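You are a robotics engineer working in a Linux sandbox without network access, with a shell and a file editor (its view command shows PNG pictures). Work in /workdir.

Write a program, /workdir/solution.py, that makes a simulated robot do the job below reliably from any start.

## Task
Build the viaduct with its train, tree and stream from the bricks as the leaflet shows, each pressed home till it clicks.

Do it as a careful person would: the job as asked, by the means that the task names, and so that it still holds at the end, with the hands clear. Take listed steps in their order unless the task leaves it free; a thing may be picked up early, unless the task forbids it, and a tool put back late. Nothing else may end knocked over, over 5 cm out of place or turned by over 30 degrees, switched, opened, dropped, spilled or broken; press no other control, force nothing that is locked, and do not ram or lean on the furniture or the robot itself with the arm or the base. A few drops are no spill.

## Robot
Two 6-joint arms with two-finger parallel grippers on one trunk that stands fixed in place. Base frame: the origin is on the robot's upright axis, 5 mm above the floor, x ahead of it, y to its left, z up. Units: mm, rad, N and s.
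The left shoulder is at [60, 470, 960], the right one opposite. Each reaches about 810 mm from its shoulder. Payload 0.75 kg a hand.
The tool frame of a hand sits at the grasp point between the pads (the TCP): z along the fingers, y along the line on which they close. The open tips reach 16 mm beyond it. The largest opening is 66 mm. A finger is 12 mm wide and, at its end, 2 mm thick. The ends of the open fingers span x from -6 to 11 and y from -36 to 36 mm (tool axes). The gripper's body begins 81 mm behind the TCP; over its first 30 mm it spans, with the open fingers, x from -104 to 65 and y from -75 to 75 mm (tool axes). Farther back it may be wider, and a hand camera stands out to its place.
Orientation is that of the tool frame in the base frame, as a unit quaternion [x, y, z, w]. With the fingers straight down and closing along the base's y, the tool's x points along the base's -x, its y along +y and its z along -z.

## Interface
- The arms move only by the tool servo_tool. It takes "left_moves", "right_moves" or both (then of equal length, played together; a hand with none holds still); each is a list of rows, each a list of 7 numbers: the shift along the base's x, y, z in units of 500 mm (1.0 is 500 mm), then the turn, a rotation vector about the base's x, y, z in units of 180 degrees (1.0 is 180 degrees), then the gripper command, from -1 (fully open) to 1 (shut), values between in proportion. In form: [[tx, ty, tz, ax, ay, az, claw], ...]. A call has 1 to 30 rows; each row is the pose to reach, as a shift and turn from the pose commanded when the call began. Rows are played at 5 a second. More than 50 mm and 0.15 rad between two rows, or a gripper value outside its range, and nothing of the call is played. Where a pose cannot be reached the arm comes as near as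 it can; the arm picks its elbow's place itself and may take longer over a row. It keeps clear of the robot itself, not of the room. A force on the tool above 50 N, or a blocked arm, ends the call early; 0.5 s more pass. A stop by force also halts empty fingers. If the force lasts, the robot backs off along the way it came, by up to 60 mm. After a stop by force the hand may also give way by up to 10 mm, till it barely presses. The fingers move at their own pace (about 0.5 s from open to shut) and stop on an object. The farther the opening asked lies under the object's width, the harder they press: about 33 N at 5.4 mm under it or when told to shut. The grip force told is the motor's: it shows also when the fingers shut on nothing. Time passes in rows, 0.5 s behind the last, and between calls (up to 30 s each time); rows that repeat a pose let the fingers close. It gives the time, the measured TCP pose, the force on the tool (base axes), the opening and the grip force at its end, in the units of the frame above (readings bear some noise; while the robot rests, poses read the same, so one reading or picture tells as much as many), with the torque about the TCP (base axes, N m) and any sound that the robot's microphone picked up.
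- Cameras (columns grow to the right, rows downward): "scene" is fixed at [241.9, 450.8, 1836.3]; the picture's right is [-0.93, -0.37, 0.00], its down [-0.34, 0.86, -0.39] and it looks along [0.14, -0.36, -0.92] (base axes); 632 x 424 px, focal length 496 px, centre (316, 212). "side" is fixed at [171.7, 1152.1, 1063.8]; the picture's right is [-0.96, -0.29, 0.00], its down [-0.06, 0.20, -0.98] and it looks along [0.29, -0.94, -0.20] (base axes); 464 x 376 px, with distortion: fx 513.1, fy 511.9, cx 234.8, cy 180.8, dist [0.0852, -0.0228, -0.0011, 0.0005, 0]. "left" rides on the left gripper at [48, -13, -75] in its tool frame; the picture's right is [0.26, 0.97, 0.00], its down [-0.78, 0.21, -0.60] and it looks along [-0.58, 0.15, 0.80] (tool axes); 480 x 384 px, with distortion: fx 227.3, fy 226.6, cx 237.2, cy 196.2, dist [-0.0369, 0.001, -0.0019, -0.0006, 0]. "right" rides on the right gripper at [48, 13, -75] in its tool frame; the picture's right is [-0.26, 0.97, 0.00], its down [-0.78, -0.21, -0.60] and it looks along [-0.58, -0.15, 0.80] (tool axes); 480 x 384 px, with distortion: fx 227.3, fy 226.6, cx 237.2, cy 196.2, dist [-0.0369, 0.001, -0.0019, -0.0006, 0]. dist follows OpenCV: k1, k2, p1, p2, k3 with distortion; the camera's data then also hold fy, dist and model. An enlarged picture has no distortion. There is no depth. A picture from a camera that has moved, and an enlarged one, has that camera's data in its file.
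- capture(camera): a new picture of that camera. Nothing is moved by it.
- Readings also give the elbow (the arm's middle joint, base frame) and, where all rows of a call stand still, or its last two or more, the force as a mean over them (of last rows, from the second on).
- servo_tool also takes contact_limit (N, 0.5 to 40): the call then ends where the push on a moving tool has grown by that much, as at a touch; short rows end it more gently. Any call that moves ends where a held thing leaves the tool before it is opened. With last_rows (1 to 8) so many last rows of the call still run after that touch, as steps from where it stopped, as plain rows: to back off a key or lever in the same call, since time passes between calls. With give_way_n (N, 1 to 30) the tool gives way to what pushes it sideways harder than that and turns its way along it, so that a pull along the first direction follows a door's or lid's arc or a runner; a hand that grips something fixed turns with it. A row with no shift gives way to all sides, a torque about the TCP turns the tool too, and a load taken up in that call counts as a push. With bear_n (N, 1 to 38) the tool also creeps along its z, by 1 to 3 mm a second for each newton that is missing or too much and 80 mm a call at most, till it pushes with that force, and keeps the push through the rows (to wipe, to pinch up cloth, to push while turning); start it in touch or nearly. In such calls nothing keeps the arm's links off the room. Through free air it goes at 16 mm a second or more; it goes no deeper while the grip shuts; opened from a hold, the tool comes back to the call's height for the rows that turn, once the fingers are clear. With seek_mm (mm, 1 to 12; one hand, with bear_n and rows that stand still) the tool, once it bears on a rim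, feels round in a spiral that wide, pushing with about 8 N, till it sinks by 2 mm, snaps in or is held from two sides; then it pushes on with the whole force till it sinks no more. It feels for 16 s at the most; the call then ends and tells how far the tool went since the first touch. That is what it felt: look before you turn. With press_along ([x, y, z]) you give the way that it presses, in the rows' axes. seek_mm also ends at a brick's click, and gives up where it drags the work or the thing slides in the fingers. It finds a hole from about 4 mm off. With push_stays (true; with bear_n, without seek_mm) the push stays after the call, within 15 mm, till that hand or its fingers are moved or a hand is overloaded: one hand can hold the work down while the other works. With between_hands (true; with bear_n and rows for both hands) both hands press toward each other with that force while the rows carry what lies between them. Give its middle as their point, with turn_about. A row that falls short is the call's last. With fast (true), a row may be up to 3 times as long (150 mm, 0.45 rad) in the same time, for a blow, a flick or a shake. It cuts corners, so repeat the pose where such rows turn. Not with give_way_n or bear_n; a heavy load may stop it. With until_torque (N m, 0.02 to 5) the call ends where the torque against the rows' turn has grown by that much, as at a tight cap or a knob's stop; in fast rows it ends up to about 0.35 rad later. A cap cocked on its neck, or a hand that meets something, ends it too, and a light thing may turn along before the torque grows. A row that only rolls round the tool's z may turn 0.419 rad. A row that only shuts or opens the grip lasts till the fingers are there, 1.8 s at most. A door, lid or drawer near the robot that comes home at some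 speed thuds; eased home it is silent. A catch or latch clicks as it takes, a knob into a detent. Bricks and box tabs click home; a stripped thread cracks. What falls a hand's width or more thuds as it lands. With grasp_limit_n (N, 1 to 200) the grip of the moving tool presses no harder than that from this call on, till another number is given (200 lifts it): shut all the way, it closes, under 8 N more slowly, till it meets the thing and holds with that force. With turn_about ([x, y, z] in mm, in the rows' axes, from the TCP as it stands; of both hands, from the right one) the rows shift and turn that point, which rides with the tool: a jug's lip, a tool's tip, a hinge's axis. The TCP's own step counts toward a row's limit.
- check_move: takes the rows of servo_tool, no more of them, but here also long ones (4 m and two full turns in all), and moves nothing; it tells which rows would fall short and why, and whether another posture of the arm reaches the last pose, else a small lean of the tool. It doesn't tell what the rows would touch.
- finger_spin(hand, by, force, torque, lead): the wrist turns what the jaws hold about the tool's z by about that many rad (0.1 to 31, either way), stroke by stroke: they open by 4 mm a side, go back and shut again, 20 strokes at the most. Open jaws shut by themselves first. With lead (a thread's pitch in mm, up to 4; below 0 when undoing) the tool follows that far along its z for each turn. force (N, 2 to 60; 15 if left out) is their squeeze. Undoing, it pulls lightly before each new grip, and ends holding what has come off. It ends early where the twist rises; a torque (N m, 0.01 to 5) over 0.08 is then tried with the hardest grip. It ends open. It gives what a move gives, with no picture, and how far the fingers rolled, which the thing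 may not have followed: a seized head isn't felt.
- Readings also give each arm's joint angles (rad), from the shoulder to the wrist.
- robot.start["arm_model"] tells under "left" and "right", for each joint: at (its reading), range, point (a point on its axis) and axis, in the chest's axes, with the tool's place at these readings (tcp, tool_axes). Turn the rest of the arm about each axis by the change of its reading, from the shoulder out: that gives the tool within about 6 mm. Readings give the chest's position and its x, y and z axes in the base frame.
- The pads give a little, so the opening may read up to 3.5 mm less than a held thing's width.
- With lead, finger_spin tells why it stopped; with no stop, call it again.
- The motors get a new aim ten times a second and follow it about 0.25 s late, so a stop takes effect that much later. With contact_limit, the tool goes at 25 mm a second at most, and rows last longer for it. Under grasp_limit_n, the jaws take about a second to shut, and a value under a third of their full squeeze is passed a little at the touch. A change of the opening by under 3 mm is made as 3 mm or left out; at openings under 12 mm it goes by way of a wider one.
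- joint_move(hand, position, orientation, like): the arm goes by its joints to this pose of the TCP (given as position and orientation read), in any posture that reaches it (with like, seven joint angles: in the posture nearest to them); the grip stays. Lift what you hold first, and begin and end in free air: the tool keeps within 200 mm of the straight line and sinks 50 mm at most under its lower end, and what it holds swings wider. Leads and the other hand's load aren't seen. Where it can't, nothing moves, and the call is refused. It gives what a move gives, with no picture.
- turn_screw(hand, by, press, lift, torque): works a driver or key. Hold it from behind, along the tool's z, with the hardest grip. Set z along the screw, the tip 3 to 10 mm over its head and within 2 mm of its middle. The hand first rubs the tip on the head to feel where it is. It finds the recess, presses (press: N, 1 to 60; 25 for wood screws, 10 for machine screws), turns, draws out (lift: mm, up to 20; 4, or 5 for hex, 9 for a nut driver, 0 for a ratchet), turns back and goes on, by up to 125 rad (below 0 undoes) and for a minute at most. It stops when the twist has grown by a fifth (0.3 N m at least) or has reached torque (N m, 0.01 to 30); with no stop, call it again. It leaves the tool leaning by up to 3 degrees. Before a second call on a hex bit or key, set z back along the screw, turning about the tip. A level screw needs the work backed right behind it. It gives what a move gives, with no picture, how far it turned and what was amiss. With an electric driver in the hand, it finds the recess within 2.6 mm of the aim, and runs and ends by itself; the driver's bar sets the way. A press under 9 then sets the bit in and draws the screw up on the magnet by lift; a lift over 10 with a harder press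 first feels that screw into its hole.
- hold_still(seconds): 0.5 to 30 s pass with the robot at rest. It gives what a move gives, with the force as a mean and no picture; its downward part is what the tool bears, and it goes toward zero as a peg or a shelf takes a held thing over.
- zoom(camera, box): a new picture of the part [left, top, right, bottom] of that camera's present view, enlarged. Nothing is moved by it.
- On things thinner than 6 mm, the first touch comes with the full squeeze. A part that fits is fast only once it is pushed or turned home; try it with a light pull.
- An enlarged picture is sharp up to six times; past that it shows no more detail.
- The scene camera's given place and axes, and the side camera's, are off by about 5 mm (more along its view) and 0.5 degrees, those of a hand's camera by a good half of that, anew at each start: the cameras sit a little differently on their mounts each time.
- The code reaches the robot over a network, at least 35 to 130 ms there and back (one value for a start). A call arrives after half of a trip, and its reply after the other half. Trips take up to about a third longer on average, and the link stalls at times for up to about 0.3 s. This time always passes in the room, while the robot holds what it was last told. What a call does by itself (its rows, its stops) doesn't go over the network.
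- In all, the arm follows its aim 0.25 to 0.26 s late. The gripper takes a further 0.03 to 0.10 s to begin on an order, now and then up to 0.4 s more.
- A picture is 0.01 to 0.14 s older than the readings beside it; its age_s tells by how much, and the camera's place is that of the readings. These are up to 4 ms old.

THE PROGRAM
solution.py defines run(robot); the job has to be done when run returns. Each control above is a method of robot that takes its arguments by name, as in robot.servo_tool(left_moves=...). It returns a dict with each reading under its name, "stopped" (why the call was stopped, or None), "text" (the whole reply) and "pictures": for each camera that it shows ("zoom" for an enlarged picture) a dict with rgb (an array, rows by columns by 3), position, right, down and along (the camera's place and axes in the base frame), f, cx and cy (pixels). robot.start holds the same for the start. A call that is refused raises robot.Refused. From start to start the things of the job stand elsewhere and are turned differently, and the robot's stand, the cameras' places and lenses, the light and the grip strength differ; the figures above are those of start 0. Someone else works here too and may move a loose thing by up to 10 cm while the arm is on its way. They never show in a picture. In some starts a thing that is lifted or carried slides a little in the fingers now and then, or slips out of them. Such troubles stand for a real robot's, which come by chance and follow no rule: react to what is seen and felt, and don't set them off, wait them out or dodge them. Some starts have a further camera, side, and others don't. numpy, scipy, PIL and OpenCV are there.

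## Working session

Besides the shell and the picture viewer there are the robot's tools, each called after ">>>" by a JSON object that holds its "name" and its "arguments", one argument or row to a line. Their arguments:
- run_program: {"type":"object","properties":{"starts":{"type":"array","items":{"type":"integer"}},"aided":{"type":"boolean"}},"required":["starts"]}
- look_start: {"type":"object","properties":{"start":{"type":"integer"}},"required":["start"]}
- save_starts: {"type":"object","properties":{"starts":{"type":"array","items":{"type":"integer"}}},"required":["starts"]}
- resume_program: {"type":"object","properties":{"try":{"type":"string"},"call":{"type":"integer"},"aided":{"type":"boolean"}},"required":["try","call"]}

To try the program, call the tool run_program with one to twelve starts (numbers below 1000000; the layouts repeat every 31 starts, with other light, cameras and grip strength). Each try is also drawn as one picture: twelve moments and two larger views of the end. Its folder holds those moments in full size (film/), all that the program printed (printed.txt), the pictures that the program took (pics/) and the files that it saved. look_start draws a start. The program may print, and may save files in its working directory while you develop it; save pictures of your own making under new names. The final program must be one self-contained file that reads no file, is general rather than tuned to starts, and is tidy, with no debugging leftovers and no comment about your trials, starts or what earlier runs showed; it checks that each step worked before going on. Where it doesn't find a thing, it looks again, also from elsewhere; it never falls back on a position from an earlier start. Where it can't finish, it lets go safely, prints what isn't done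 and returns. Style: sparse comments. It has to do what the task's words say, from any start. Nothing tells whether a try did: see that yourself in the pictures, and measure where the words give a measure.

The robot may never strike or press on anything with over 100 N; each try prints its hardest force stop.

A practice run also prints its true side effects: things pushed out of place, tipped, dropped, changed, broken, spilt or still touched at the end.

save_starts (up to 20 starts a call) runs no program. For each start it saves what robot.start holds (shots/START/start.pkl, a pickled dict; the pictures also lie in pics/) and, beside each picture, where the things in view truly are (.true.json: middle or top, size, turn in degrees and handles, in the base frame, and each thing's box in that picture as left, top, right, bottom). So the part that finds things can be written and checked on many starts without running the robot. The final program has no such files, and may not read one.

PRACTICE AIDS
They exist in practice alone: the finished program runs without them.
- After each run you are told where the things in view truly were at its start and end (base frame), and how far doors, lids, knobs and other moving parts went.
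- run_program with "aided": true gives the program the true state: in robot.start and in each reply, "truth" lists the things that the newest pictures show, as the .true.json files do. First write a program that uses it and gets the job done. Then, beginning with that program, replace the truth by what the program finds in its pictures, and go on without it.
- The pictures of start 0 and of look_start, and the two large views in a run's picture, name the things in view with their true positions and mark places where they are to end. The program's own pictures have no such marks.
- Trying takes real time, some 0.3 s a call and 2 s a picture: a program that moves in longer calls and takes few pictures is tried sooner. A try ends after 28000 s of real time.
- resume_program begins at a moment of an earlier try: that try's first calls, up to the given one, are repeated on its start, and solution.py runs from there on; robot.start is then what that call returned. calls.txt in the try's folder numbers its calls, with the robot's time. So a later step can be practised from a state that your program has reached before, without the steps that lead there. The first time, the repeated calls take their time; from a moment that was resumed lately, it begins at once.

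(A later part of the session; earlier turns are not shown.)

```bash
cd /workdir && cat src/a_*.py src/b_*.py
```

```text
"""Builds the brick viaduct of the leaflet with two arms, guided by the studs that the cameras see.

Lengths are in mm. A piece's frame lies at the middle of its underside, x along its length.
A hand's tip frame has the tool's axes and lies between the ends of the fingers.
"""
from collections import namedtuple
from copy import copy

import cv2
import numpy as np
from numpy.linalg import inv
from scipy.optimize import linear_sum_assignment
from scipy.sparse.csgraph import connected_components
from scipy.spatial import cKDTree
from scipy.spatial.transform import Rotation

PITCH, BRICK, PLATE, STUD = 16.0, 19.2, 6.4, 4.0
STUD_RADII = (4.7, 3.1)

Kind = namedtuple("Kind", "columns rows height colour shape")
KINDS = {
    "base plate": Kind(14, 6, PLATE, (60, 150, 60), "box"),
    "beige brick": Kind(2, 2, BRICK, (235, 220, 175), "box"),
    "grey brick": Kind(2, 2, BRICK, (165, 165, 165), "box"),
    "arch": Kind(6, 2, BRICK, (235, 220, 175), "arch"),
    "deck plate": Kind(4, 2, PLATE, (95, 95, 95), "box"),
    "yellow brick": Kind(3, 2, BRICK, (245, 190, 45), "box"),
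    "black brick": Kind(4, 2, BRICK, (55, 50, 45), "box"),
    "red brick": Kind(2, 2, BRICK, (215, 40, 35), "box"),
    "red slope": Kind(2, 2, BRICK, (215, 40, 35), "slope"),
    "white plate": Kind(3, 2, PLATE, (240, 240, 240), "box"),
    "blue plate": Kind(3, 2, PLATE, (65, 105, 190), "box"),
    "brown round brick": Kind(2, 2, BRICK, (130, 80, 50), "round"),
    "lime round brick": Kind(2, 2, BRICK, (195, 225, 90), "round"),
}

# The leaflet's steps. Each piece: its middle in studs from the base plate's front left corner,
# the height of its underside above the plate, and its quarter turns.
DECK = 3 * BRICK + PLATE
LEAFLET = [
    [("beige brick", column, 4, 0, 0) for column in (1, 7, 13)],
    [("grey brick", column, 4, BRICK, 0) for column in (1, 7, 13)],
    [("arch", column, 4, 2 * BRICK, 0) for column in (4, 10)],
    [("deck plate", column, 4, 3 * BRICK, 0) for column in (3, 7, 11)],
    [("yellow brick", 3.5, 4, DECK, 0), ("black brick", 8, 4, DECK, 0)],
    [("red brick", 7, 4, DECK + BRICK, 0), ("red slope", 9, 4, DECK + BRICK, 0)],
    [("white plate", 6.5, 4, DECK + 2 * BRICK, 0)],
    [("blue plate", 4, 1.5, 0, 1), ("brown round brick", 10, 1, 0, 0)],
    [("lime round brick", 10, 1, BRICK, 0)],
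]

WORKSPACE = np.array([[200.0, -560.0], [780.0, 740.0]])
TABLE_GUESS = 740.0
TRUNK_FRONT, TRUNK_TOP = 192.0, 852.0
LEAFLET_SLOPE, LEAFLET_HEIGHT = 3.0, 330.0

OPEN, PICK_OPENING, RELEASE_OPENING = 66.0, 46.0, 40.0
HOVER = 38.0
WHOLE_VIEW, CLOSE_VIEW, FINGER_VIEW = [0, 0, 480, 384], [80, 0, 400, 256], [100, 60, 380, 284]
RELAY_COST = 6.0
TIP_IN_TOOL = (3.0, 0.0, 16.0)
STIFFNESS = 230e3
JOINTS = [0, 1, 3, 4, 5, 6]
DEG = np.pi / 180


class Trouble(Exception):
    """A step did not work out."""


# ---------------------------------------------------------------- geometry

def rot(vector):
    return cv2.Rodrigues(np.asarray(vector, float))[0]


def rotvec(R):
    return Rotation.from_matrix(R).as_rotvec()


def pose(R, p=(0, 0, 0)):
    T = np.eye(4)
    T[:3, :3], T[:3, 3] = R, p
    return T


def shift(x=0.0, y=0.0, z=0.0):
    return pose(np.eye(3), (x, y, z))


def flat(x, y, z, yaw):
    return pose(rot((0, 0, yaw)), (x, y, z))


def twist(six):
    return pose(rot(six[3:]), six[:3])


def untwist(T):
    return np.r_[T[:3, 3], rotvec(T[:3, :3])]


def carry(T, points):
    return points @ T[:3, :3].T + T[:3, 3]


def yaw_of(T):
    return np.arctan2(T[1, 0], T[0, 0])


def norm(vectors):
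    return np.linalg.norm(vectors, axis=-1)


def grid(*axes):
    return np.stack(np.meshgrid(*axes, indexing="ij"), -1).reshape(-1, len(axes)).astype(float)


def along(a, b, spacing=2.0, margin=1.5):
    """Points on the segment a-b, and its direction at each."""
    a, b = np.array(a, float), np.array(b, float)
    length = norm(b - a)
    steps = np.linspace(margin, length - margin, max(2, int(length / spacing)))
    direction = np.tile((b - a) / length, (len(steps), 1))
    return a + steps[:, None] * direction, direction


class Piece:
    def __init__(self, name, T):
        self.name, self.T, self.kind, self.seat = name, T, KINDS[name], np.eye(4)
        columns, rows, self.height = self.kind[:3]
        self.half = np.array([columns, rows]) * PITCH / 2 - 0.2
        self.top = self.height + STUD
        self.studs = grid((np.arange(columns) - (columns - 1) / 2) * PITCH,
                          (np.arange(rows) - (rows - 1) / 2) * PITCH, [self.top])
        self.turns = (0, 1, 2, 3) if columns == rows else (0, 2)
        if self.kind.shape == "slope":
            self.studs, self.turns = self.studs[:2], (0,)

    def edges(self, eye):
        """Points and directions of the body's edges that face an eye (in the piece's frame)."""
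        (a, b), h = self.half, self.height
        if self.kind.shape == "round":
            angle = np.arange(0, 360, 6) * DEG
            angle = angle[np.abs(np.sin(2 * angle)) < 0.7]
            out = np.c_[np.cos(angle), np.sin(angle), 0 * angle]
            ahead, facing = out[:, [1, 0, 2]] * (-1, 1, 0), out @ eye > a + 2
            return np.r_[out * a + (0, 0, h), out[facing] * a], np.r_[ahead, ahead[facing]]
        outline = [(-a, 0), (a, 0), (a, h), (-a, h)]
        if self.kind.shape == "slope":
            outline[2:3] = [(a, h / 4), (0, h)]
        corners = np.array(outline)
        ahead = np.roll(corners, -1, 0) - corners
        facing = ((eye[[0, 2]] - corners) * ahead[:, ::-1] * (1, -1)).sum(1) > 0
        lines = []
        for i, ((x, z), (dx, dz)) in enumerate(zip(corners, ahead)):
            if facing[i] or facing[i - 1]:
                lines.append(along((x, -b, z), (x, b, z)))
            for y in (-b, b):
                side_seen = eye[1] * np.sign(y) > b + 8 and (i or self.kind.shape != "arch")
                if facing[i] or side_seen:
                    lines.append(along((x, y, z), (x + dx, y, z + dz)))
        return tuple(np.vstack(part) for part in zip(*lines))

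    def hides(self, eye, points, margin=1.0):
        """Which of the points the piece hides from the eye."""
        to_own = inv(self.T)
        return blocked(carry(to_own, eye), carry(to_own, points),
                       np.r_[-self.half - margin, 0.5], np.r_[self.half + margin, self.height + 1])

    def distance(self, points):
        local = carry(inv(self.T), points)
        outside = np.abs(local - (0, 0, self.top / 2)) - np.r_[self.half, self.top / 2]
        return norm(np.maximum(outside, 0)) + np.minimum(outside.max(-1), 0)


def blocked(eye, points, low, high):
    """Whether the lines from the eye to the points pass through a box."""
    ray = points - eye + 1e-9
    a, b = (low - eye) / ray, (high - eye) / ray
    enter, leave = np.minimum(a, b).max(-1), np.maximum(a, b).min(-1)
    return (enter < leave) & (enter < 1) & (leave > 0)


# ---------------------------------------------------------------- pictures

class View:
    """One undistorted picture with its camera."""

    def __init__(self, picture):
        self.rgb = picture["rgb"]
        self.K = np.array([[picture["f"], 0, picture["cx"] - 0.5],
                           [0, picture.get("fy", picture["f"]), picture["cy"] - 0.5], [0, 0, 1]])
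        if "dist" in picture:
            self.rgb = cv2.undistort(self.rgb, self.K, np.array(picture["dist"], float))
        axes = np.c_[picture["right"], picture["down"], picture["along"]]
        self.T = pose(Rotation.from_matrix(axes).as_matrix(), picture["position"])
        self.log = np.log(self.rgb.astype(np.float32) + 15)
        self.size = np.array(self.rgb.shape[1::-1])
        self.clear = np.ones(self.rgb.shape[:2], np.float32)

    def pixels(self, points):
        return points[..., :2] / np.maximum(points[..., 2:], 1) * np.diag(self.K)[:2] + self.K[:2, 2]

    def on_plane(self, M, pixels, z):
        """Where pixels lie at height z of a frame whose pose in the camera is M."""
        C = inv(M)
        rays = np.c_[pixels, np.ones(len(pixels))] @ (C[:3, :3] @ inv(self.K)).T
        return C[:3, 3] + rays * (z - C[2, 3]) / np.minimum(rays[:, 2:], -1e-3)

    def box(self, middle, zoom):
        """The part of the picture round a pixel that is enlarged so many times."""
        size = self.size / zoom
        corner = np.clip(middle - size / 2, 0, self.size - size)
        return [int(round(edge)) for edge in np.r_[corner, corner + size]]

    def shows(self, points):
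        return (sample(self.clear, self.pixels(points)) > 0.99) & (points[..., 2] > 20)

    def from_above(self, image, M, z, low, high, step):
        H = self.K @ M[:3] @ np.array([[step, 0, low[0]], [0, step, low[1]], [0, 0, z], [0, 0, 1]])
        size = tuple(int(n) for n in (np.array(high) - low) / step)
        return cv2.warpPerspective(image, H, size, flags=cv2.INTER_LINEAR | cv2.WARP_INVERSE_MAP,
                                   borderMode=cv2.BORDER_REPLICATE)

    def rings(self, M, z, low, high, step=1 / 3, least=0.45):
        """Tops of studs at height z within a rectangle of the frame M: places and strengths."""
        tops = ring_score(self.from_above(self.log, M, z, low, high, step), step)
        # A stud's foot makes a second ring, nearer to the point under the camera.
        eye = inv(M)[:3, 3]
        part = STUD / (eye[2] - z + STUD)
        feet = cv2.warpAffine(tops, np.c_[np.eye(2) * (1 - part), (eye[:2] - low) / step * part], tops.shape[::-1],
                              flags=cv2.INTER_CUBIC | cv2.WARP_INVERSE_MAP)
        score = tops + FOOT * feet
        highest = cv2.dilate(score, np.ones((int(10 / step) | 1,) * 2, np.uint8))
        j, i = np.array(np.nonzero(((score >= highest) & (score > least))[1:-1, 1:-1])) + 1
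        x = i + vertex(score[j, i - 1], score[j, i], score[j, i + 1])
        y = j + vertex(score[j - 1, i], score[j, i], score[j + 1, i])
        points = np.c_[x * step + low[0], y * step + low[1], np.full(len(x), z)]
        whole = self.shows(carry(M, rims(points))).all(1)
        return points[whole], score[j, i][whole]

    def edge_near(self, pixels, normals, reach):
        """For each pixel, how far along its normal the best edge lies, and how strong it is."""
        offsets = np.arange(-reach - 1, reach + 1.1, 0.5)
        line = pixels[:, None] + offsets[:, None] * normals[:, None]
        sideways = normals[:, None, ::-1] * (1, -1)
        profile = sum(sample(self.log, line + k * sideways) for k in (-2, -1, 0, 1, 2)) / 5
        strength = norm(profile[:, 3:] - profile[:, :-3])
        offsets = (offsets[3:] + offsets[:-3]) / 2
        inner = strength[:, 1:-1]
        peak = (inner >= strength[:, :-2]) & (inner >= strength[:, 2:])
        best = (peak * inner * np.exp(-(offsets[1:-1] / reach) ** 2)).argmax(1)
        rows = np.arange(len(best))
        fine = vertex(*(strength[rows, best + k] for k in range(3)))
        return offsets[best + 1] + 0.5 * np.clip(fine, -1, 1), (peak * inner)[rows, best]


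def sample(image, pixels):
    at = np.asarray(pixels, np.float32).reshape(-1, 2)
    parts = [cv2.remap(image, at[None, k:k + 30000], None, cv2.INTER_LINEAR)[0]
             for k in range(0, len(at), 30000)]
    values = np.concatenate(parts) if parts else np.zeros(0)
    return values.reshape(np.shape(pixels)[:-1] + image.shape[2:])


def vertex(before, at, after):
    return (after - before) / (2 * (2 * at - before - after) + 1e-9)


def rims(studs):
    return studs[:, None] + STUD_RADII[0] * np.array([[1, 0, 0], [-1, 0, 0], [0, 1, 0], [0, -1, 0]])


def ring_score(image, step):
    """How well the edges round each pixel run along the two circles of a stud's top."""
    image = cv2.GaussianBlur(image, (0, 0), 0.7)
    gx = cv2.Sobel(image, cv2.CV_32F, 1, 0, scale=1 / (8 * step))
    gy = cv2.Sobel(image, cv2.CV_32F, 0, 1, scale=1 / (8 * step))
    xx, yy, xy = (cv2.transform(a * b, np.ones((1, 3))) for a, b in ((gx, gx), (gy, gy), (gx, gy)))
    size = np.sqrt(xx + yy + 1e-6)
    scale = size * (size / 2 + cv2.GaussianBlur(size, (0, 0), 2 / step) / 2 + 0.02)
    y, x = np.mgrid[-int(6 / step):int(6 / step) + 1, -int(6 / step):int(6 / step) + 1] * step
    weight = sum(np.exp(-0.5 * ((np.hypot(x, y) - r) / 0.3) ** 2) / r for r in STUD_RADII)
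    kernel = weight / weight.sum() * np.exp(2j * np.arctan2(y, x))
    return (cv2.filter2D((xx - yy) / scale, -1, kernel.real.copy())
            + cv2.filter2D(2 * xy / scale, -1, kernel.imag.copy()))


def normals_of(view, M, points, directions):
    pixels = view.pixels(carry(M, points))
    ahead = view.pixels(carry(M, points + 0.1 * directions)) - pixels
    return pixels, ahead[:, ::-1] * (-1, 1) / (norm(ahead)[:, None] + 1e-12)


def stud_marks(studs, pixels, sigma=0.08):
    """Marks are rows of: point of the model, pixel, normal, spread in mm."""
    return np.vstack([np.c_[studs, pixels, np.tile(n + (sigma,), (len(studs), 1))] for n in ((1, 0), (0, 1))])


def edge_marks(view, M, points, directions, reach):
    if not len(points):
        return np.zeros((0, 8))
    pixels, normals = normals_of(view, M, points, directions)
    per_mm = view.K[0, 0] / np.median(carry(M, points)[:, 2])
    offsets, strength = view.edge_near(pixels, normals, max(2.0, round(reach * per_mm)))
    marks = np.c_[points, pixels + offsets[:, None] * normals, normals, np.full(len(points), 0.2)]
    return marks[strength > 0.03]


def misfit(view, M, marks):
    """By how many mm each mark misses."""
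    seen = carry(M, marks[:, :3])
    return ((view.pixels(seen) - marks[:, 3:5]) * marks[:, 5:7]).sum(1) * seen[:, 2] / view.K[0, 0]


def fit_pose(view, M, marks, prior, start=None, widths=(20, 8, 4, 2.5, 2.5, 2.5)):
    """The twist that brings a model at M onto its marks, given its prior covariance; and its covariance."""
    six = np.zeros(6) if start is None else start.copy()
    known = inv(prior)
    for width in widths:
        miss = misfit(view, M @ twist(six), marks)
        J = np.array([misfit(view, M @ twist(six + d), marks) - miss for d in np.eye(6) * 1e-4]).T * 1e4
        weight = 1 / (marks[:, 7] ** 2 + (miss / width) ** 2)
        covariance = inv(known + J.T * weight @ J)
        six -= covariance @ (known @ six + J.T @ (weight * miss))
    return six, covariance


def spread(*sigmas):
    return np.diag(np.square(sigmas))


def finger_outline(opening):
    """Points and directions of the fingers' outline in the tip frame, the fingers to their left."""
    lines = []
    for side in (-1, 1):
        y = opening / 2
        corners = np.array([[9.65, y + 13.38, -25], [4.95, y + 1.43, 0], [4.95, y - 0.15, 0],
                            [-4.95, y - 0.15, 0], [-11.97, y + 1.79, -20]]) * (1, side, 1)
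        for a, b in ((0, 1), (2, 3), (3, 4)):
            points, directions = along(corners[a], corners[b], norm(corners[a] - corners[b]) / 12)
            lines.append((points, directions * side))
    return tuple(np.vstack(part) for part in zip(*lines))


def locate_fingers(view, mount, opening):
    """The camera's true pose in the tip frame, and the share of the fingers' outline that fits it."""
    points, directions = finger_outline(opening)
    M, best = inv(mount), np.zeros(3)
    grey = view.rgb.max(2).astype(np.float32) ** 0.5
    for step, count in ((2.0, 9), (0.6, 4)):
        normals = normals_of(view, M @ shift(*best), points, directions)[1] * 2 * step
        blurred = cv2.GaussianBlur(grey, (0, 0), 1.5 * step)
        shifts = best + grid(*[np.arange(-count, count + 1) * step] * 3)
        pixels = view.pixels(carry(M, points + shifts[:, None]))
        contrast = sample(blurred, pixels + normals) - sample(blurred, pixels - normals)
        best = shifts[np.minimum(contrast, 4).mean(1).argmax()]
    six = np.r_[best, 0, 0, 0]
    for reach in (1.2, 0.6):
        marks = edge_marks(view, M @ twist(six), points, directions, reach)
        six = fit_pose(view, M, marks, spread(6, 6, 6, 0.002, 0.002, 0.002), six, (4, 2, 1, 0.5))[0]
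    M = M @ twist(six)
    return inv(M), np.sum(np.abs(misfit(view, M, marks)) < 0.25) / len(points)


def mask_fingers(view, mount, opening):
    for side in (-1, 1):
        corners = [(sign * (5.5 + widening * back), side * (opening / 2 + out + leaning * back), -back)
                   for back in (-0.5, 62) for sign in (-1, 1)
                   for out, leaning, widening in ((-0.5, 0.09, 0.36 if sign < 0 else 0.2), (2, 0.55, 0.2))]
        pixels = view.pixels(carry(inv(mount), np.array(corners)))
        cv2.fillConvexPoly(view.clear, cv2.convexHull(pixels.round().astype(np.int32)), 0)
```

```bash
cd /workdir && cat src/c_*.py src/d_*.py
```

```text
# ---------------------------------------------------------------- arms

class Arm:
    """The kinematics of one arm, as its motors read."""

    def __init__(self, model, chest):
        self.at = np.array(model["at"])[JOINTS]
        self.limits = np.array(model["range"])[JOINTS]
        self.points = carry(chest, np.array(model["point"])[JOINTS])
        axes = np.array(model["axis"])[JOINTS] @ chest[:3, :3].T
        self.axes = axes / norm(axes)[:, None]
        self.home = chest @ pose(Rotation.from_matrix(np.transpose(model["tool_axes"])).as_matrix(), model["tcp"])
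        self.shoulder, elbow, wrist = self.points[[1, 2, 4]]
        self.links = norm(np.array([elbow - self.shoulder, wrist - elbow, self.home[:3, 3] - wrist]))
        self.signs = np.sign([self.axes[0, 2], 1, 1, self.axes[3] @ (wrist - elbow), 1,
                              self.axes[5] @ self.home[:3, 2]])
        self.zero = np.zeros(6)
        self.zero = self.at - self.angles(self.home)

    def frames(self, q):
        T, frames = np.eye(4), []
        for axis, point, turn in zip(self.axes, self.points, q - self.at):
            R = rot(axis * turn)
            T = T @ pose(R, point - R @ point)
            frames.append(T)
        return frames

    def tool(self, q):
        return self.frames(q)[-1] @ self.home

    def jacobian(self, q, point):
        frames = self.frames(q)
        axes = np.array([T[:3, :3] @ axis for T, axis in zip(frames, self.axes)])
        points = np.array([carry(T, p) for T, p in zip(frames, self.points)])
        return np.r_[np.cross(axes, point - points).T, axes.T]

    def angles(self, T):
        """Joint angles, elbow up, for tool poses (any leading shape)."""
        upper, fore, hand = self.links
        x, y, z = np.moveaxis(T[..., :3, 3] - hand * T[..., :3, 2] - self.shoulder, -1, 0)
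        swing, far = np.arctan2(y, x), np.sqrt(x * x + y * y + z * z)
        bend = np.arccos(np.clip((far ** 2 - upper ** 2 - fore ** 2) / (2 * upper * fore), -1, np.cos(0.27)))
        lean = np.arctan2(np.hypot(x, y), z) - np.arctan2(fore * np.sin(bend), upper + fore * np.cos(bend))
        c, s, cf, sf = (f(a)[..., None] for a in (swing, lean + bend) for f in (np.cos, np.sin))
        outward, across = c * T[..., 0, :3] + s * T[..., 1, :3], c * T[..., 1, :3] - s * T[..., 0, :3]
        under, ahead = cf * outward - sf * T[..., 2, :3], sf * outward + cf * T[..., 2, :3]
        wrist = (np.arctan2(across[..., 2], under[..., 2]), np.arccos(np.clip(ahead[..., 2], -1, 1)),
                 np.arctan2(ahead[..., 1], -ahead[..., 0]))
        return np.stack((swing, lean, bend) + wrist, -1) * self.signs + self.zero

    def room(self, q):
        """The angle left to the nearest joint limit, straight elbow or straight wrist."""
        to_limits = np.minimum(q - self.limits[:, 0], self.limits[:, 1] - q).min(-1)
        return np.minimum(to_limits, np.minimum((q[..., 2] - self.zero[2] - 0.3) / 2.5, q[..., 4] - 0.2))


class Hand:
    """Moves one hand, and learns from its camera where the fingers truly are."""

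    # Unknown errors: offsets and gains of the joints, the arm's seat, the tool, and a rest that changes with posture.
    SIGMAS = np.r_[0.015, 0.015, 0.02, 0.04, 0.04, 0.04, [0.005] * 6,
                   9, 9, 15, 0.01, 0.01, 0.01, 1, 1, 1, 0.005, 0.005, 0.005, 1, 1, 1, 0.004, 0.004, 0.004]

    def __init__(self, robot, side):
        self.robot, self.side = robot, side
        start = robot.start
        self.arm = Arm(start["arm_model"][side], pose(np.eye(3), start["chest position"]))
        self.errors, self.doubt = np.zeros(len(self.SIGMAS)), spread(*self.SIGMAS)
        self.read(start)
        self.mount = inv(self.tip()) @ View(start["pictures"][side]).T
        self.command, self.asked, self.last_look = self.q, OPEN, self.q
        self.friction = np.c_[[0.0015, 0.012, 0.007, 0.004, 0.004, 0.002], np.full(6, 0.01), np.zeros(6)]
        self.friction_doubt = np.tile(spread(0.003, 0.012, 0.003), (6, 1, 1))
        self.sense, self.trim = np.zeros(6), np.zeros(6)
        outward = np.sign(self.arm.shoulder[1])
        self.berth = grip(outward * np.pi / 2, 0, (50, outward * 250, 1010))
        self.held = self.hold = self.origin = None
        self.parked = self.calibrated = self.clicked = False

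    def read(self, reply):
        self.reply = reply
        q = np.array(reply[self.side + "_joint angles"])[JOINTS]
        p = self.arm.tool(q)[:3, 3]
        J = self.arm.jacobian(q, p)[:3]
        self.q = q + J.T @ np.linalg.solve(J @ J.T + 100 ** 2 * np.eye(3), reply[self.side + "_position"] - p)
        self.opening = reply[self.side + "_gripper_width"]
        self.force = np.array(reply[self.side + "_contact_force"])
        self.listen(reply)

    def listen(self, reply):
        heard = str(reply.get("heard"))
        if "click" in heard or "pop" in heard:
            self.clicked = heard.rfind("click") > heard.rfind("pop")

    def flaws(self, errors):
        offsets, gains, seat, tool, rest = errors.reshape(5, 6)
        seat = shift(*self.arm.shoulder) @ twist(seat) @ shift(*-self.arm.shoulder)
        return offsets - gains * self.arm.at, 1 + gains, seat, shift(*TIP_IN_TOOL) @ twist(tool + rest)

    def tip(self, q=None, errors=None):
        offsets, gains, seat, fingers = self.flaws(self.errors if errors is None else errors)
        return seat @ self.arm.tool(offsets + gains * (self.q if q is None else q)) @ fingers

    def angles(self, tips):
        offsets, gains, seat, fingers = self.flaws(self.errors)
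        return (self.arm.angles(inv(seat) @ tips @ inv(fingers)) - offsets) / gains

    def send(self, commands):
        """Plays joint commands as rows."""
        rows, start = [], self.arm.tool(self.command)
        for q in commands:
            T = self.arm.tool(q)
            turn = rotvec(T[:3, :3] @ start[:3, :3].T)
            rows.append(np.r_[(T - start)[:3, 3] / 500, turn / np.pi, 1 - 2 * self.asked / OPEN].tolist())
        self.read(self.robot.servo_tool(**{self.side + "_moves": rows}))
        self.command, self.parked = commands[-1], False
        if self.reply["stopped"]:
            self.command = self.q
            raise Trouble(self.reply["stopped"])

    def take_command(self):
        """Sets the commanded pose outright, since rows only tell changes to it."""
        q = self.angles(shift(z=15) @ self.tip())
        T = self.arm.tool(q)
        try:
            self.read(self.robot.joint_move(hand=self.side, position=T[:3, 3].tolist(),
                                            orientation=Rotation.from_matrix(T[:3, :3]).as_quat().tolist(),
                                            like=np.insert(q, 2, 0).tolist()))
            self.command = q
        except self.robot.Refused:
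            pass

    def loads(self, q):
        """What holds each joint back: friction against its last motion, weight, and a steady rest."""
        return np.c_[self.sense, self.arm.jacobian(q, self.arm.tool(q)[:3, 3])[2] / 400, np.ones(6)]

    def follow(self, before, path):
        """Leads each joint along the path by as much as it is held back."""
        commands = []
        for q in path:
            self.sense = np.clip(self.sense + (q - before) / 0.002, -1, 1)
            commands.append(q + self.trim + (self.loads(q) * self.friction).sum(1))
            before = q
        commands = self.divided([self.command] + commands, 49, 0.148)
        for k in range(0, len(commands), 30):
            self.send(commands[k:k + 30])

    def divided(self, stops, stride, turn):
        path = []
        for start, end in zip(stops, stops[1:]):
            poses = [self.arm.tool(start + (end - start) * t) for t in np.linspace(0, 1, 5)]
            steps = np.array([untwist(inv(a) @ b) for a, b in zip(poses, poses[1:])])
            count = int(4 * max(norm(steps[:, :3]).max() / stride, norm(steps[:, 3:]).max() / turn)) + 1
            path += [start + (end - start) * (k + 1) / count for k in range(count)]
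        return path

    def swing(self, *stops):
        """Goes through joint postures in free air, eases into the last and notes the lag left there."""
        path = [self.q] + self.divided((self.q,) + stops, 42, 0.135)
        last = path[-1] - path[-2]
        self.trim = np.zeros(6)
        self.follow(self.q, path[1:-1] + [path[-1] - part * last for part in (0.35, 0.08, 0)])
        loads = self.loads(self.q)
        surprise = self.command - self.q - (loads * self.friction).sum(1)
        pull = np.einsum("jab,jb->ja", self.friction_doubt, loads)
        gain = pull / ((pull * loads).sum(1, keepdims=True) + 0.004 ** 2)
        self.friction += gain * np.clip(surprise, -0.03, 0.03)[:, None]
        self.friction_doubt += spread(0.0001, 0.0005, 0.0002) - gain[:, :, None] * pull[:, None]

    def line(self, start, end):
        """Joint postures on the straight way from one tip pose to another."""
        count = int(np.ceil(norm((end - start)[:3, 3]) / 40))
        return [self.angles(shift(*(start - end)[:3, 3] * k / count) @ end) for k in range(count)][::-1]

    def slide(self, end):
        self.swing(*self.line(self.tip(), end))

    def nearest(self, tip):
        """Joint angles for a pose close by, with the wrist making up for a small lag of the first joint."""
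        step = self.angles(tip) - self.angles(self.tip())
        lag = step[0] if abs(step[0]) < 0.005 else 0
        J = self.arm.jacobian(self.q, carry(tip, np.array([0, 0, 6]))) * np.c_[[1, 1, 1, 10, 10, 60]]
        return self.q + step + lag * np.r_[-1, np.linalg.pinv(J[:, 1:]) @ J[:, 0]]

    def dab(self, tip):
        """Lifts the hand a little and lets it down to a pose: sticky joints cannot make a small step."""
        path = [self.nearest(shift(z=z) @ tip) for z in (6, 2.5, 0)]
        self.follow(path[-1], path)

    def correct(self, tip):
        self.trim = np.clip(self.trim + 0.5 * (self.nearest(tip) - self.q), -0.025, 0.025)

    def reach(self, tip, leeway):
        self.slide(tip)
        for _ in range(6):
            miss = (self.tip() - tip)[:3, 3]
            if abs(miss[2]) < leeway and norm(miss[:2]) < 2.5:
                break
            self.correct(tip)
            self.dab(tip)

    def press(self, force):
        """Presses straight down and eases off again."""
        give = self.arm.jacobian(self.q, (self.arm.tool(self.q) @ shift(*TIP_IN_TOOL))[:3, 3])[2] / STIFFNESS
        self.send([self.command - give * force * part for part in (0.4, 0.8, 1, 1, 0)])

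    def open_to(self, opening):
        self.asked = opening
        self.send([self.command])

    def picture(self, box):
        reply = self.robot.zoom(camera=self.side, box=box)
        self.listen(reply)
        view = View(reply["pictures"]["zoom"])
        mask_fingers(view, self.mount, self.opening)
        return view

    def camera(self, errors=None):
        return self.tip(errors=errors) @ self.mount

    def expect(self, T):
        """The pose in the camera of a frame T, and how it changes with the arm's errors."""
        fade = np.exp(-norm((self.q - self.last_look) * (1, 1, 1, 0.5, 0.5, 0.2)) / 2)
        keep = np.r_[np.ones(24), np.full(6, fade)]
        self.errors, self.last_look = self.errors * keep, self.q
        self.doubt = self.doubt * np.outer(keep, keep) + spread(*self.SIGMAS) * (1 - keep ** 2)
        M = inv(self.camera()) @ T
        nudges = np.diag(self.SIGMAS) * 0.01
        H = np.array([untwist(inv(M) @ inv(self.camera(self.errors + d)) @ T) for d in nudges]).T
        return M, H / np.diag(nudges)

    def learn(self, H, prior, six, covariance):
        gain = self.doubt @ H.T @ inv(prior)
        self.errors = self.errors + gain @ six
        self.doubt = self.doubt - gain @ (prior - covariance) @ gain.T


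def grip(heading, lean, at=(0, 0, 0)):
    """The tip's pose with the camera toward the heading and the wrist leaning that way."""
    return pose(rot((0, 0, heading)) @ rot((0, lean, 0)) @ np.diag([1.0, -1, -1]), at)


# ---------------------------------------------------------------- finding the pieces

class Cluster:
    """Stud tops on one square lattice, as seen from an eye and projected on a level plane."""

    def __init__(self, points, strengths, yaw, eye):
        self.points, self.strengths, self.yaw, self.eye = points, strengths, yaw, eye
        local = (points - points[norm(points - points.mean(0)).argmin()]) @ rot((0, 0, yaw))[:, :2]
        pitch = np.median(cKDTree(local).query(local, 2)[0][:, 1])
        self.cells = np.round(local / pitch)
        self.cells -= self.cells.min(0)

    def at_height(self, z):
        return self.eye + (self.points - self.eye) * (z - self.eye[2]) / (self.points[0, 2] - self.eye[2])

    def fit(self, z):
        """The frame of the first cell if the studs lie at height z, and their true height by their spacing."""
        seen, cells = self.at_height(z) @ (1, 1j, 0), self.cells @ (PITCH, 1j * PITCH)
        arms = cells - cells.mean()
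        factor = (seen * arms.conj()).sum() / (np.abs(arms) ** 2).sum()
        origin = seen.mean() - cells.mean() * factor / abs(factor)
        return flat(origin.real, origin.imag, z, np.angle(factor)), self.eye[2] + (z - self.eye[2]) / abs(factor)

    def placements(self, piece, floor):
        """All poses of a piece standing on the floor that put some of its studs on this lattice."""
        frame = self.fit(floor + piece.top)[0]
        for quarter in range(4):
            turn = flat(0, 0, 0, quarter * np.pi / 2)
            studs = carry(turn, piece.studs)
            slack = np.round(self.cells.max(0) - np.ptp(studs[:, :2], axis=0) / PITCH)
            for cell in grid(*[np.arange(min(n, 0), max(n, 0) + 1) for n in slack]):
                yield frame @ shift(*(np.r_[cell * PITCH, 0] - studs.min(0))) @ turn

    def agreement(self, piece):
        """Studs found less studs missing or left over."""
        studs = carry(piece.T, piece.studs)
        on_piece = cKDTree(studs).query(self.at_height(studs[0, 2]))[0] < 5
        return np.where(on_piece, 1, -1) @ self.strengths - 0.6 * (len(studs) - on_piece.sum())


def clusters_of(points, strengths, eye, tolerance):
    if len(points) < 2:
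        return []
    pairs = cKDTree(points).query_pairs(PITCH * (1 + tolerance), output_type="ndarray")
    links = (points[pairs[:, 1]] - points[pairs[:, 0]]) @ (1, 1j, 0)
    keep = np.abs(links) > PITCH * (1 - tolerance)
    for _ in range(2):
        pairs, links = pairs[keep], links[keep]
        joined = np.zeros((len(points),) * 2, bool)
        joined[tuple(pairs.T)] = True
        count, labels = connected_components(joined, directed=False)
        fourfold, means = np.exp(4j * np.angle(links)), np.zeros(count, complex)
        np.add.at(means, labels[pairs[:, 0]], fourfold * strengths[pairs].prod(1))
        keep = np.abs(np.angle(fourfold * means[labels[pairs[:, 0]]].conj())) < 6 * tolerance
    return [Cluster(points[labels == k], strengths[labels == k], np.angle(means[k]) / 4, eye)
            for k in np.flatnonzero(means)]


def gather_rings(views, z):
    """The stud tops near height z in pictures from one place, without doubles."""
    points, strengths = [], []
    for view in views:
        corners = view.on_plane(inv(view.T), grid((0, view.size[0]), (0, view.size[1])), z)[:, :2]
        low, high = np.maximum(corners.min(0), WORKSPACE[0]), np.minimum(corners.max(0), WORKSPACE[1])
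        found = view.rings(inv(view.T), z, low, np.maximum(high, low + 50), step=0.45, least=0.4)
        points.append(found[0])
        strengths.append(found[1])
    points, strengths = np.vstack(points), np.concatenate(strengths)
    rivals = cKDTree(points).query_ball_point(points, 6)
    best = [k for k, near in enumerate(rivals) if near[strengths[near].argmax()] == k]
    return points[best], strengths[best]


def colour_of(view, piece):
    middle = piece.studs.mean(0) - (0, 0, STUD / 2)
    reach = np.ptp(piece.studs, axis=0) / 2 + 3
    spots = middle + grid(np.linspace(-1, 1, 7), np.linspace(-1, 1, 7), [0]) * reach
    return np.median(sample(view.log, view.pixels(carry(inv(view.T) @ piece.T, spots))), 0)


def colour_gap(colour, piece):
    difference = colour - np.log(np.array(piece.kind.colour) + 15.0)
    return np.hypot(norm(difference - difference.mean()) / 0.15, difference.mean() / 0.3)


def outline_strength(views, piece):
    view = min(views, key=lambda v: np.abs(v.pixels((inv(v.T) @ piece.T)[:3, 3]) / v.size - 0.5).max())
    M = inv(view.T) @ piece.T
    return view.edge_near(*normals_of(view, M, *piece.edges(inv(M)[:3, 3])), 2.0)[1].mean()


def identify(clusters, names, views, overview, tint, table):
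    """Gives the names to the clusters that suit them best in studs, height and colour."""
    costs, pieces = np.full((len(names), len(clusters) + len(names)), 7.0), {}
    for name in set(names):
        for k, cluster in enumerate(clusters):
            options = [Piece(name, T) for T in cluster.placements(Piece(name, None), table)]
            piece = max(options, key=cluster.agreement)
            if piece.kind.shape == "slope":
                options = [p for p in options if cluster.agreement(p) > cluster.agreement(piece) - 1e-6]
                piece = max(options, key=lambda p: outline_strength(views, p))
            top = table + piece.top
            leeway = (cluster.eye[2] - top) * (0.004 + 0.012 / np.sqrt(cluster.cells.var(0).sum() * len(cluster.cells)))
            costs[np.array(names) == name, k] = (
                6 * (1 - cluster.agreement(piece) / cluster.strengths.sum()) + 3 / cluster.strengths.sum()
                + colour_gap(colour_of(overview, piece) - tint, piece)
                + min(abs(cluster.fit(top)[1] - top) / (leeway + 2), 3))
            pieces[name, k] = piece
    return [pieces[names[i], k] for i, k in zip(*linear_sum_assignment(costs)) if k < len(clusters)]


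def scene_tiles(robot, overview, z):
    """Enlarged pictures that cover the part of the workspace which the scene camera shows."""
    M = inv(overview.T)
    spots = carry(M, grid(*[np.arange(low, high + 1, 20) for low, high in zip(*WORKSPACE)], [z]))
    spots = spots[overview.shows(spots)]
    zoom = np.clip(1.6 * np.median(spots[:, 2]) / overview.K[0, 0], 1, 6)
    pixels = overview.pixels(spots)
    step = overview.size / zoom - 8
    cells = np.unique((pixels - pixels.min(0)) // step, axis=0)
    return [View(robot.zoom(camera="scene", box=overview.box(middle, zoom))["pictures"]["zoom"])
            for middle in pixels.min(0) + (cells + 0.5) * step]


class Site:
    """What is known of the table, the model on its base plate and the loose pieces."""

    def __init__(self, table):
        self.table, self.base = table, Piece("base plate", None)
        self.model, self.loose = [self.base], []
        self.to_do = [entry for step in LEAFLET for entry in step]
        self.home = self.spots = self.back = None

    def target(self, name, column, row, level, turns):
        x, y = (np.array([column, row]) - np.array(self.base.kind[:2]) / 2) * PITCH
        return Piece(name, self.base.T @ flat(x, y, PLATE + level, turns * np.pi / 2))

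    def joints(self, target):
        """The studs of the model that a piece takes in, in its own frame."""
        studs = np.vstack([carry(inv(target.T) @ piece.T, piece.studs) for piece in self.model])
        return studs[(np.abs(studs - (0, 0, STUD)) < np.r_[target.half, 1]).all(1)]

    def free_side(self, target):
        """The direction, in a piece's own frame, away from the parts of the model that it must pass closely."""
        away = np.zeros(2)
        for side in np.r_[np.eye(2), -np.eye(2)]:
            beside = carry(target.T, grid(*(side * (target.half + 3))[:, None], np.arange(STUD + 1, 60, 5)))
            away -= side * any(piece.distance(beside).min() < 0 for piece in self.model)
        return away

    def relief(self, without=None):
        return Relief([piece for piece in self.model + self.loose if piece is not without], self.table, self.back)

    def add(self, piece, T):
        piece.T, piece.seat = T, inv(self.base.T) @ T
        self.loose.remove(piece)
        self.model.append(piece)
        self.to_do = self.to_do[1:]

    def move_model(self, T):
        for piece in self.model:
            piece.T = T @ piece.seat

    def find_model(self, cluster, rings, overview):
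        tree, before = cKDTree(rings), self.base.T

        def score(T):
            self.move_model(T)
            studs = carry(T, self.base.studs)
            met = tree.query(studs[in_sight(overview, overview.T, studs, self.model)])[0] < 3
            return met.sum() - 0.5 * (~met).sum() + (0 if before is None else 5 * T[:2, 0] @ before[:2, 0])

        self.move_model(max(cluster.placements(self.base, self.table), key=score))

    def strangers(self, points, eye, known):
        """Which of the ring centres do not belong to the known pieces."""
        on_table = eye + (points - eye) * (self.table - eye[2]) / (points[:, 2:] - eye[2])
        return ~np.any([piece.hides(eye, on_table, 3) for piece in known], 0)

    def survey(self, robot):
        overview = View(robot.capture(camera="scene")["pictures"]["scene"])
        eye, z = overview.T[:3, 3], self.table + BRICK
        views = scene_tiles(robot, overview, z)
        points, strengths = gather_rings(views, z)
        plate = max(clusters_of(points, strengths, eye, 0.07), key=lambda c: len(c.cells), default=None)
        if plate is None or len(plate.cells) < 14:
            raise Trouble("the base plate is not in sight")
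        if self.home is None:
            self.table = plate.fit(z)[1] - self.base.top
        self.find_model(plate, eye + (points - eye) * (self.table + self.base.top - eye[2]) / (z - eye[2]), overview)
        free = self.strangers(points, eye, self.model)
        clusters, tint = clusters_of(points[free], strengths[free], eye, 0.11), np.zeros(3)
        for _ in range(3):
            self.loose = identify(clusters, [entry[0] for entry in self.to_do], views, overview, tint, self.table)
            tint = np.median([colour_of(overview, piece) - np.log(np.array(piece.kind.colour) + 15.0)
                              for piece in self.loose + [self.base]], 0)

    def lay_out(self):
        """Takes the ground that the pieces cover as the free table, with the leaflet standing behind it."""
        self.home = self.base.T
        corners = np.vstack([carry(piece.T, piece_points(piece)) for piece in self.model + self.loose])
        hull = cv2.convexHull(corners[:, :2].astype(np.float32))
        self.spots = np.array([spot for spot in grid(*[np.arange(low, high, 16) for low, high in zip(*WORKSPACE)])
                               if cv2.pointPolygonTest(hull, tuple(spot), True) > 28])
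        angle = ((cv2.minAreaRect(hull)[2] + 45) % 90 - 45) * DEG
        away = np.array([np.cos(angle), np.sin(angle)])
        self.back = np.r_[away, (corners[:, :2] @ away).max() + 25]
```

```bash
cd /workdir && cat src/e_*.py src/f_*.py
```

```text
# ---------------------------------------------------------------- close looks

def in_sight(view, camera, studs, blockers):
    rim = rims(studs)
    seen = view.shows(carry(inv(camera), rim)).all(1)
    for piece in blockers:
        seen[seen] = ~piece.hides(camera[:3, 3], rim[seen]).any(1)
    return seen


def lattice_offset(studs, rings, strengths):
    """The small turn and shift that lays most of the studs on rings."""
    middle = studs.mean(0) * (1, 1, 0)
    step = 1.2 / norm((studs - middle)[:, :2]).max()
    i, j = np.nonzero(np.abs(studs[:, None, 2] - rings[:, 2]) < 1)
    bins, best = np.arange(-12.5, 13), (0, np.eye(4))
    nearness = 1 - 0.01 * norm(grid(bins[1:] - 0.5, bins[1:] - 0.5)).reshape(25, 25)
    for yaw in np.arange(-7, 8) * step:
        turn = shift(*middle) @ flat(0, 0, 0, yaw) @ shift(*-middle)
        votes = np.histogram2d(*(rings[j] - carry(turn, studs[i])).T[:2], bins, weights=strengths[j])[0]
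        votes = cv2.GaussianBlur(votes, (0, 0), 1.3, borderType=cv2.BORDER_CONSTANT) * nearness * (1 - 0.2 * abs(yaw))
        if votes.max() > best[0]:
            best = votes.max(), shift(*np.array(np.unravel_index(votes.argmax(), votes.shape)) - 12) @ turn
    return best[1]


def sight(hand, view, body, others):
    """Finds a rigid group of pieces in a hand's picture; corrects their poses and the hand's errors."""
    frame = body[0].T
    M, H = hand.expect(frame)
    studs = np.vstack([carry(piece.seat, piece.studs) for piece in body])

    def visible(offset):
        for piece in body:
            piece.T = frame @ offset @ piece.seat
        return studs[in_sight(view, hand.camera(), carry(frame @ offset, studs), body + others)]

    def rings_round(offset, points, margin):
        levels = [points[np.abs(points[:, 2] - z) < 0.5] for z in np.unique(points[:, 2].round(1))]
        found = [view.rings(M @ offset, p[0, 2], p.min(0)[:2] - margin, p.max(0)[:2] + margin) for p in levels]
        if sum(len(strengths) for _, strengths in found) < 2:
            raise Trouble(f"no studs where the {body[0].name} should be")
        return tuple(np.concatenate(part) for part in zip(*found))

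    try:
        expected = visible(np.eye(4))
        rings, strengths = rings_round(np.eye(4), expected, 44)
        offset, tree, scores = lattice_offset(expected, rings, strengths), cKDTree(rings), {}
        for i, j in grid(range(-2, 3), range(-2, 3)):
            moved = offset @ shift(i * PITCH, j * PITCH)
            met = tree.query(carry(moved, visible(moved)))[0] < 2.5
            scores[i, j] = met.sum() - 0.5 * (~met).sum() - np.sqrt(met.sum()) * min(norm(moved[:2, 3]) / 40, 0.4)
        i, j = max(scores, key=scores.get)
        offset = offset @ shift(i * PITCH, j * PITCH)
        six, free = untwist(offset), max(1.5, norm(offset[:2, 3]))
        freedom = spread(free, free, 0.01, 1e-4, 1e-4, max(0.02, abs(six[5])))
        prior = H @ hand.doubt @ H.T + freedom + spread(0.1, 0.1, 0.1, 0.001, 0.001, 0.001)
        for reach in (3.5, 1.0):
            expected = visible(twist(six))
            rings = rings_round(twist(six), expected, 12)[0]
            distance, nearest = cKDTree(rings).query(expected)
            met = distance < reach
            if met.sum() < max(min(3, len(studs)), 0.45 * len(expected)) or max(abs(i), abs(j)) > 1:
                raise Trouble(f"the {body[0].name} is not where it was")
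            marks = stud_marks(expected[met], view.pixels(carry(M @ twist(six), rings[nearest[met]])))
            six, covariance = fit_pose(view, M, marks, prior, six)
        hand.learn(H, prior, six, covariance)
        found = hand.camera() @ M @ twist(six)
        frame = flat(*found[:2, 3], frame[2, 3], yaw_of(found))
        return M @ twist(six)
    finally:
        for piece in body:
            piece.T = frame @ piece.seat


def fit_piece(view, M, piece, prior, blockers=()):
    """The full pose in the camera of one piece that lies near M, from its studs and edges; and how well it fits."""
    rings, strengths = view.rings(M, piece.top, -piece.half - 14, piece.half + 14, least=0.4)
    studs = piece.studs[in_sight(view, piece.T @ inv(M), carry(piece.T, piece.studs), blockers)]
    marks, six = np.zeros((0, 8)), np.zeros(6)
    if len(rings) and len(studs):
        slides = grid(np.arange(-7, 7.1), np.arange(-7, 7.1), [0])
        distance, nearest = cKDTree(rings).query(studs + slides[:, None])
        best = (strengths[nearest] * np.exp(-(distance / 2.5) ** 2)).sum(1).argmax()
        met = distance[best] < 3.5
        marks = stud_marks(studs[met], view.pixels(carry(M, rings[nearest[best, met]])))
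        six = fit_pose(view, M, marks, prior)[0]
    eye = inv(M @ twist(six))[:3, 3]
    points, directions = piece.edges(eye)
    seen = view.shows(carry(M @ twist(six), points))
    for stud in piece.studs:
        seen &= ~blocked(eye, points, stud - (5, 5, STUD), stud + (5, 5, 0.3))
    for other in blockers:
        seen &= ~other.hides(carry(piece.T, eye), carry(piece.T, points))
    for reach in (2.0, 1.0, 0.6):
        edges = edge_marks(view, M @ twist(six), points[seen], directions[seen], reach)
        six = fit_pose(view, M, np.r_[marks, edges], prior, six, (4, 2, 1.5))[0]
    fitting = np.abs(misfit(view, M @ twist(six), np.r_[marks, marks, marks, edges])) < 0.3
    return M @ twist(six), fitting.sum() / max(6 * len(studs) + seen.sum(), 20)


def sight_all(hand, view, pieces, table):
    """Learns the hand's errors from the pattern of the pieces, however large those errors are."""
    middle = shift(*hand.tip()[:2, 3], table)
    M, H = hand.expect(middle)
    view.T = hand.camera()
    pairs = []
    for cluster in clusters_of(*gather_rings([view], table + BRICK - 2), view.T[:3, 3], 0.16):
        for piece in pieces:
            if sorted(cluster.cells.max(0)) == sorted(np.ptp(piece.studs[:, :2], axis=0) / PITCH):
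                T = max(cluster.placements(piece, table), key=lambda T: T[:2, 0] @ piece.T[:2, 0])
                if norm((T - piece.T)[:3, 3]) < 70 and T[:2, 0] @ piece.T[:2, 0] > np.cos(14 * DEG):
                    pairs.append(((T - piece.T)[:3, 3], cluster, piece, T))
    agreeing = max(([b for b in pairs if norm(a[0] - b[0]) < 18] for a in pairs), default=[],
                   key=lambda some: sum(len(pair[1].cells) ** 0.5 for pair in some))
    if len(agreeing) < 2:
        raise Trouble(f"the {hand.side} camera does not recognise the pieces")
    marks = []
    for _, cluster, piece, T in agreeing:
        nearest = cKDTree(carry(T, piece.studs)).query(cluster.at_height(table + piece.top))[1]
        marks.append(stud_marks(carry(inv(middle) @ piece.T, piece.studs[nearest]),
                                view.pixels(carry(inv(view.T), cluster.points)), 0.7))
    prior = H @ hand.doubt @ H.T + spread(1, 1, 0.3, 0.003, 0.003, 0.005)
    hand.learn(H, prior, *fit_pose(view, M, np.vstack(marks), prior, widths=(50, 20, 8, 4, 2, 1, 1)))


# ---------------------------------------------------------------- planning

Move = namedtuple("Move", "cost hand piece grasp end")


def hand_points(opening, lowest=0):
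    """Points on the fingers, gripper, camera and wrist in the tip frame."""
    fingers = [grid((-5.5 - 0.36 * back, 0, 5.5 + 0.2 * back), np.array([-1, 1]) * (opening / 2 + 2 + 0.48 * back), [-back])
               for back in (0, 9, 18, 30, 48, 72) if back >= lowest]
    return np.vstack(fingers + [grid(np.linspace(-107, 62, 7), np.linspace(-75, 75, 6), [-97]),
                                grid((35, 70), (-28, 0, 28), [-80]), grid((-115, 62), (-60, 60), [-170]),
                                grid((-50, 50), (-50, 50), [-230])])


def piece_points(piece, margin=0.0):
    a, b = piece.half + margin
    return grid(np.linspace(-a, a, int(a / 10) + 2), np.linspace(-b, b, int(b / 10) + 2), [0])


def grasps(piece, leans, at=0.0):
    """Tip poses, in the piece's frame, that hold it across its width."""
    count = 8 if piece.kind.shape == "round" else len(piece.turns) + (piece.kind.shape == "slope")
    height = 9.0 if piece.height == BRICK else 2.0
    return np.array([grip(2 * np.pi * k / count, lean * DEG, (at, 0, height + 4 * abs(np.sin(lean * DEG))))
                     for k in range(count) for lean in leans])


class Relief:
    """The heights of what stands on and round the table, widened by a narrow and by a wide margin."""

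    LOW, CELL, SHAPE = np.array([-200, -900]), 2.0, (900, 600)

    def __init__(self, pieces, table, back):
        self.table = table
        y, x = np.mgrid[:self.SHAPE[0], :self.SHAPE[1]] * self.CELL + self.LOW[::-1, None, None]
        self.maps = []
        for margin in (4, 14):
            leaflet = np.clip((back[0] * x + back[1] * y - back[2] + margin) * LEAFLET_SLOPE, 0, LEAFLET_HEIGHT)
            heights = np.where(x < TRUNK_FRONT + margin, TRUNK_TOP + margin, table + leaflet).astype(np.float32)
            for piece in sorted(pieces, key=lambda p: p.T[2, 3] + p.top):
                corners = carry(piece.T, piece_points(piece, margin))[:, :2]
                cells = cv2.convexHull(((corners - self.LOW) / self.CELL).round().astype(np.int32))
                cv2.fillConvexPoly(heights, cells, piece.T[2, 3] + piece.top + margin / 2)
            self.maps.append(heights)

    def gap(self, poses, points, wide=False):
        """How far the lowest of the points is above the relief, at each pose."""
        x, y, z = np.moveaxis(poses[..., :3, :3] @ points.T + poses[..., :3, 3:], -2, 0)
        i = np.clip((x - self.LOW[0]) / self.CELL + 0.5, 0, self.SHAPE[1] - 1).astype(int)
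        j = np.clip((y - self.LOW[1]) / self.CELL + 0.5, 0, self.SHAPE[0] - 1).astype(int)
        return (z - self.maps[wide][j, i]).min(-1)

    def strain(self, hand, tips, points, least_room=0.04):
        """How awkward the tip poses are for a hand; infinite where it cannot take them."""
        q = hand.angles(np.stack([tips, shift(z=HOVER) @ tips]))
        room = np.minimum(hand.arm.room(q), 1.8 - np.abs(q[..., 3])).min(0)
        cost, able = np.full(room.shape, np.inf), room > least_room
        tips, lean = tips[able], np.arccos(np.clip(-tips[able][:, 2, 2], -1, 1))
        cost[able] = ((lean / (20 * DEG)) ** 2 + (2 * least_room / room[able]) ** 2
                      + np.clip(-self.gap(tips, points, True) / 10, 0, 2)
                      + np.where(self.gap(tips, points) < 0, np.inf, 0))
        return cost


class Planner:
    """Chooses hands, grasps and resting places that bring a piece to its place in the model."""

    def __init__(self, site, hands, piece, target):
        self.site, self.hands, self.piece, self.target = site, hands, piece, target
        self.relief, self.open = site.relief(without=piece), hand_points(PICK_OPENING)
        self.turns = np.array([flat(0, 0, 0, k * np.pi / 2) for k in piece.turns])

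    def ways_to_place(self):
        """Each hand and grasp that can set the piece in place, with its cost."""
        base = self.site.base
        options = grasps(self.piece, (-22, -12, 0, 10, 20, 28, 35), self.site.joints(self.target)[:, 0].mean())
        for hand in self.hands:
            tips = self.target.T @ options
            eyes = carry(inv(base.T), (tips @ hand.mount)[:, :3, 3])
            costs = (1.5 * self.relief.strain(hand, tips, hand_points(RELEASE_OPENING, lowest=9), 0.1)
                     + np.clip((np.abs(eyes[:, :2]) - base.half + 10).max(1) / 15, 0, 2))
            for cost, grasp in zip(costs[costs < np.inf], options[costs < np.inf]):
                for turn in self.turns:
                    yield Move(cost, hand, self.piece, turn @ grasp, self.target.T @ inv(turn))

    def ways_to_lift(self, T):
        options = grasps(self.piece, (-25, -12, 0, 12, 24, 34, 42), self.piece.studs[:, 0].mean() / 2)
        for hand in self.hands:
            costs = self.relief.strain(hand, T @ options, self.open)
            for cost, grasp in zip(costs[costs < np.inf], options[costs < np.inf]):
                yield Move(cost, hand, self.piece, grasp, None)

    def direct(self):
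        moves = [way._replace(cost=way.cost + self.relief.strain(way.hand, (self.piece.T @ way.grasp)[None], self.open)[0])
                 for way in self.ways_to_place()]
        return cheapest(moves)

    def free_spots(self):
        spots = np.array([flat(x, y, self.site.table, 0) for x, y in self.site.spots])
        turns = np.array([flat(0, 0, 0, yaw * DEG) for yaw in range(0, 360, 30)])
        spots = (spots[:, None] @ turns).reshape(-1, 4, 4)
        return spots[self.relief.gap(spots, piece_points(self.piece, 2), True) > -1]

    def relay(self):
        """A move to a free spot from which the piece can be set in place."""
        spots, lifts, places = self.free_spots(), list(self.ways_to_lift(self.piece.T)), list(self.ways_to_place())
        if not (len(spots) and lifts and places):
            return None
        inward, onward = (np.array([way.cost + self.relief.strain(way.hand, spots @ way.grasp, self.open)
                                    for way in ways]) for ways in (lifts, places))
        costs = inward / 2 + onward.min(0) + norm((spots - self.piece.T)[:, :3, 3]) / 1000
        lift, spot = np.unravel_index(costs.argmin(), costs.shape)
        return cheapest([lifts[lift]._replace(cost=costs.min() + RELAY_COST, end=spots[spot])])

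    def drag(self):
        """A pull with the fingertips that brings a far piece within grasp."""
        piece, moves = self.piece, []
        for hand in self.hands:
            x, y = (hand.arm.shoulder - piece.T[:3, 3])[:2]
            home = np.arctan2(y, x)
            touches = np.array([grip(home + side * DEG, lean * DEG,
                                     carry(piece.T, piece.studs.mean(0)) + (0, 0, 5 * np.sin(lean * DEG) - STUD))
                                for side in (-20, 0, 20) for lean in range(0, 51, 5)])
            costs = self.relief.strain(hand, touches, hand_points(0))
            for side, length in grid(range(-90, 91, 15), range(30, 151, 15)) if costs.min() < np.inf else ():
                pull = length * np.array([np.cos(home + side * DEG), np.sin(home + side * DEG)])
                path = np.array([shift(*pull * part) for part in np.linspace(0.1, 1, 10)])
                lift = cheapest(self.ways_to_lift(path[-1] @ piece.T))
                if lift and norm(self.site.spots - piece.T[:2, 3] - pull).min() < 20:
                    touch = touches[costs.argmin()]
                    cost = (lift.cost + length / 50 + 20 * np.mean(self.relief.gap(path @ piece.T, piece_points(piece)) < -1)
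                            + self.relief.strain(hand, path @ touch, hand_points(0)).max())
                    moves.append(Move(cost, hand, piece, inv(piece.T) @ touch, path[-1] @ piece.T))
        return cheapest(moves)


def cheapest(moves):
    return min((move for move in moves if move and move.cost < np.inf), key=lambda move: move.cost, default=None)
```

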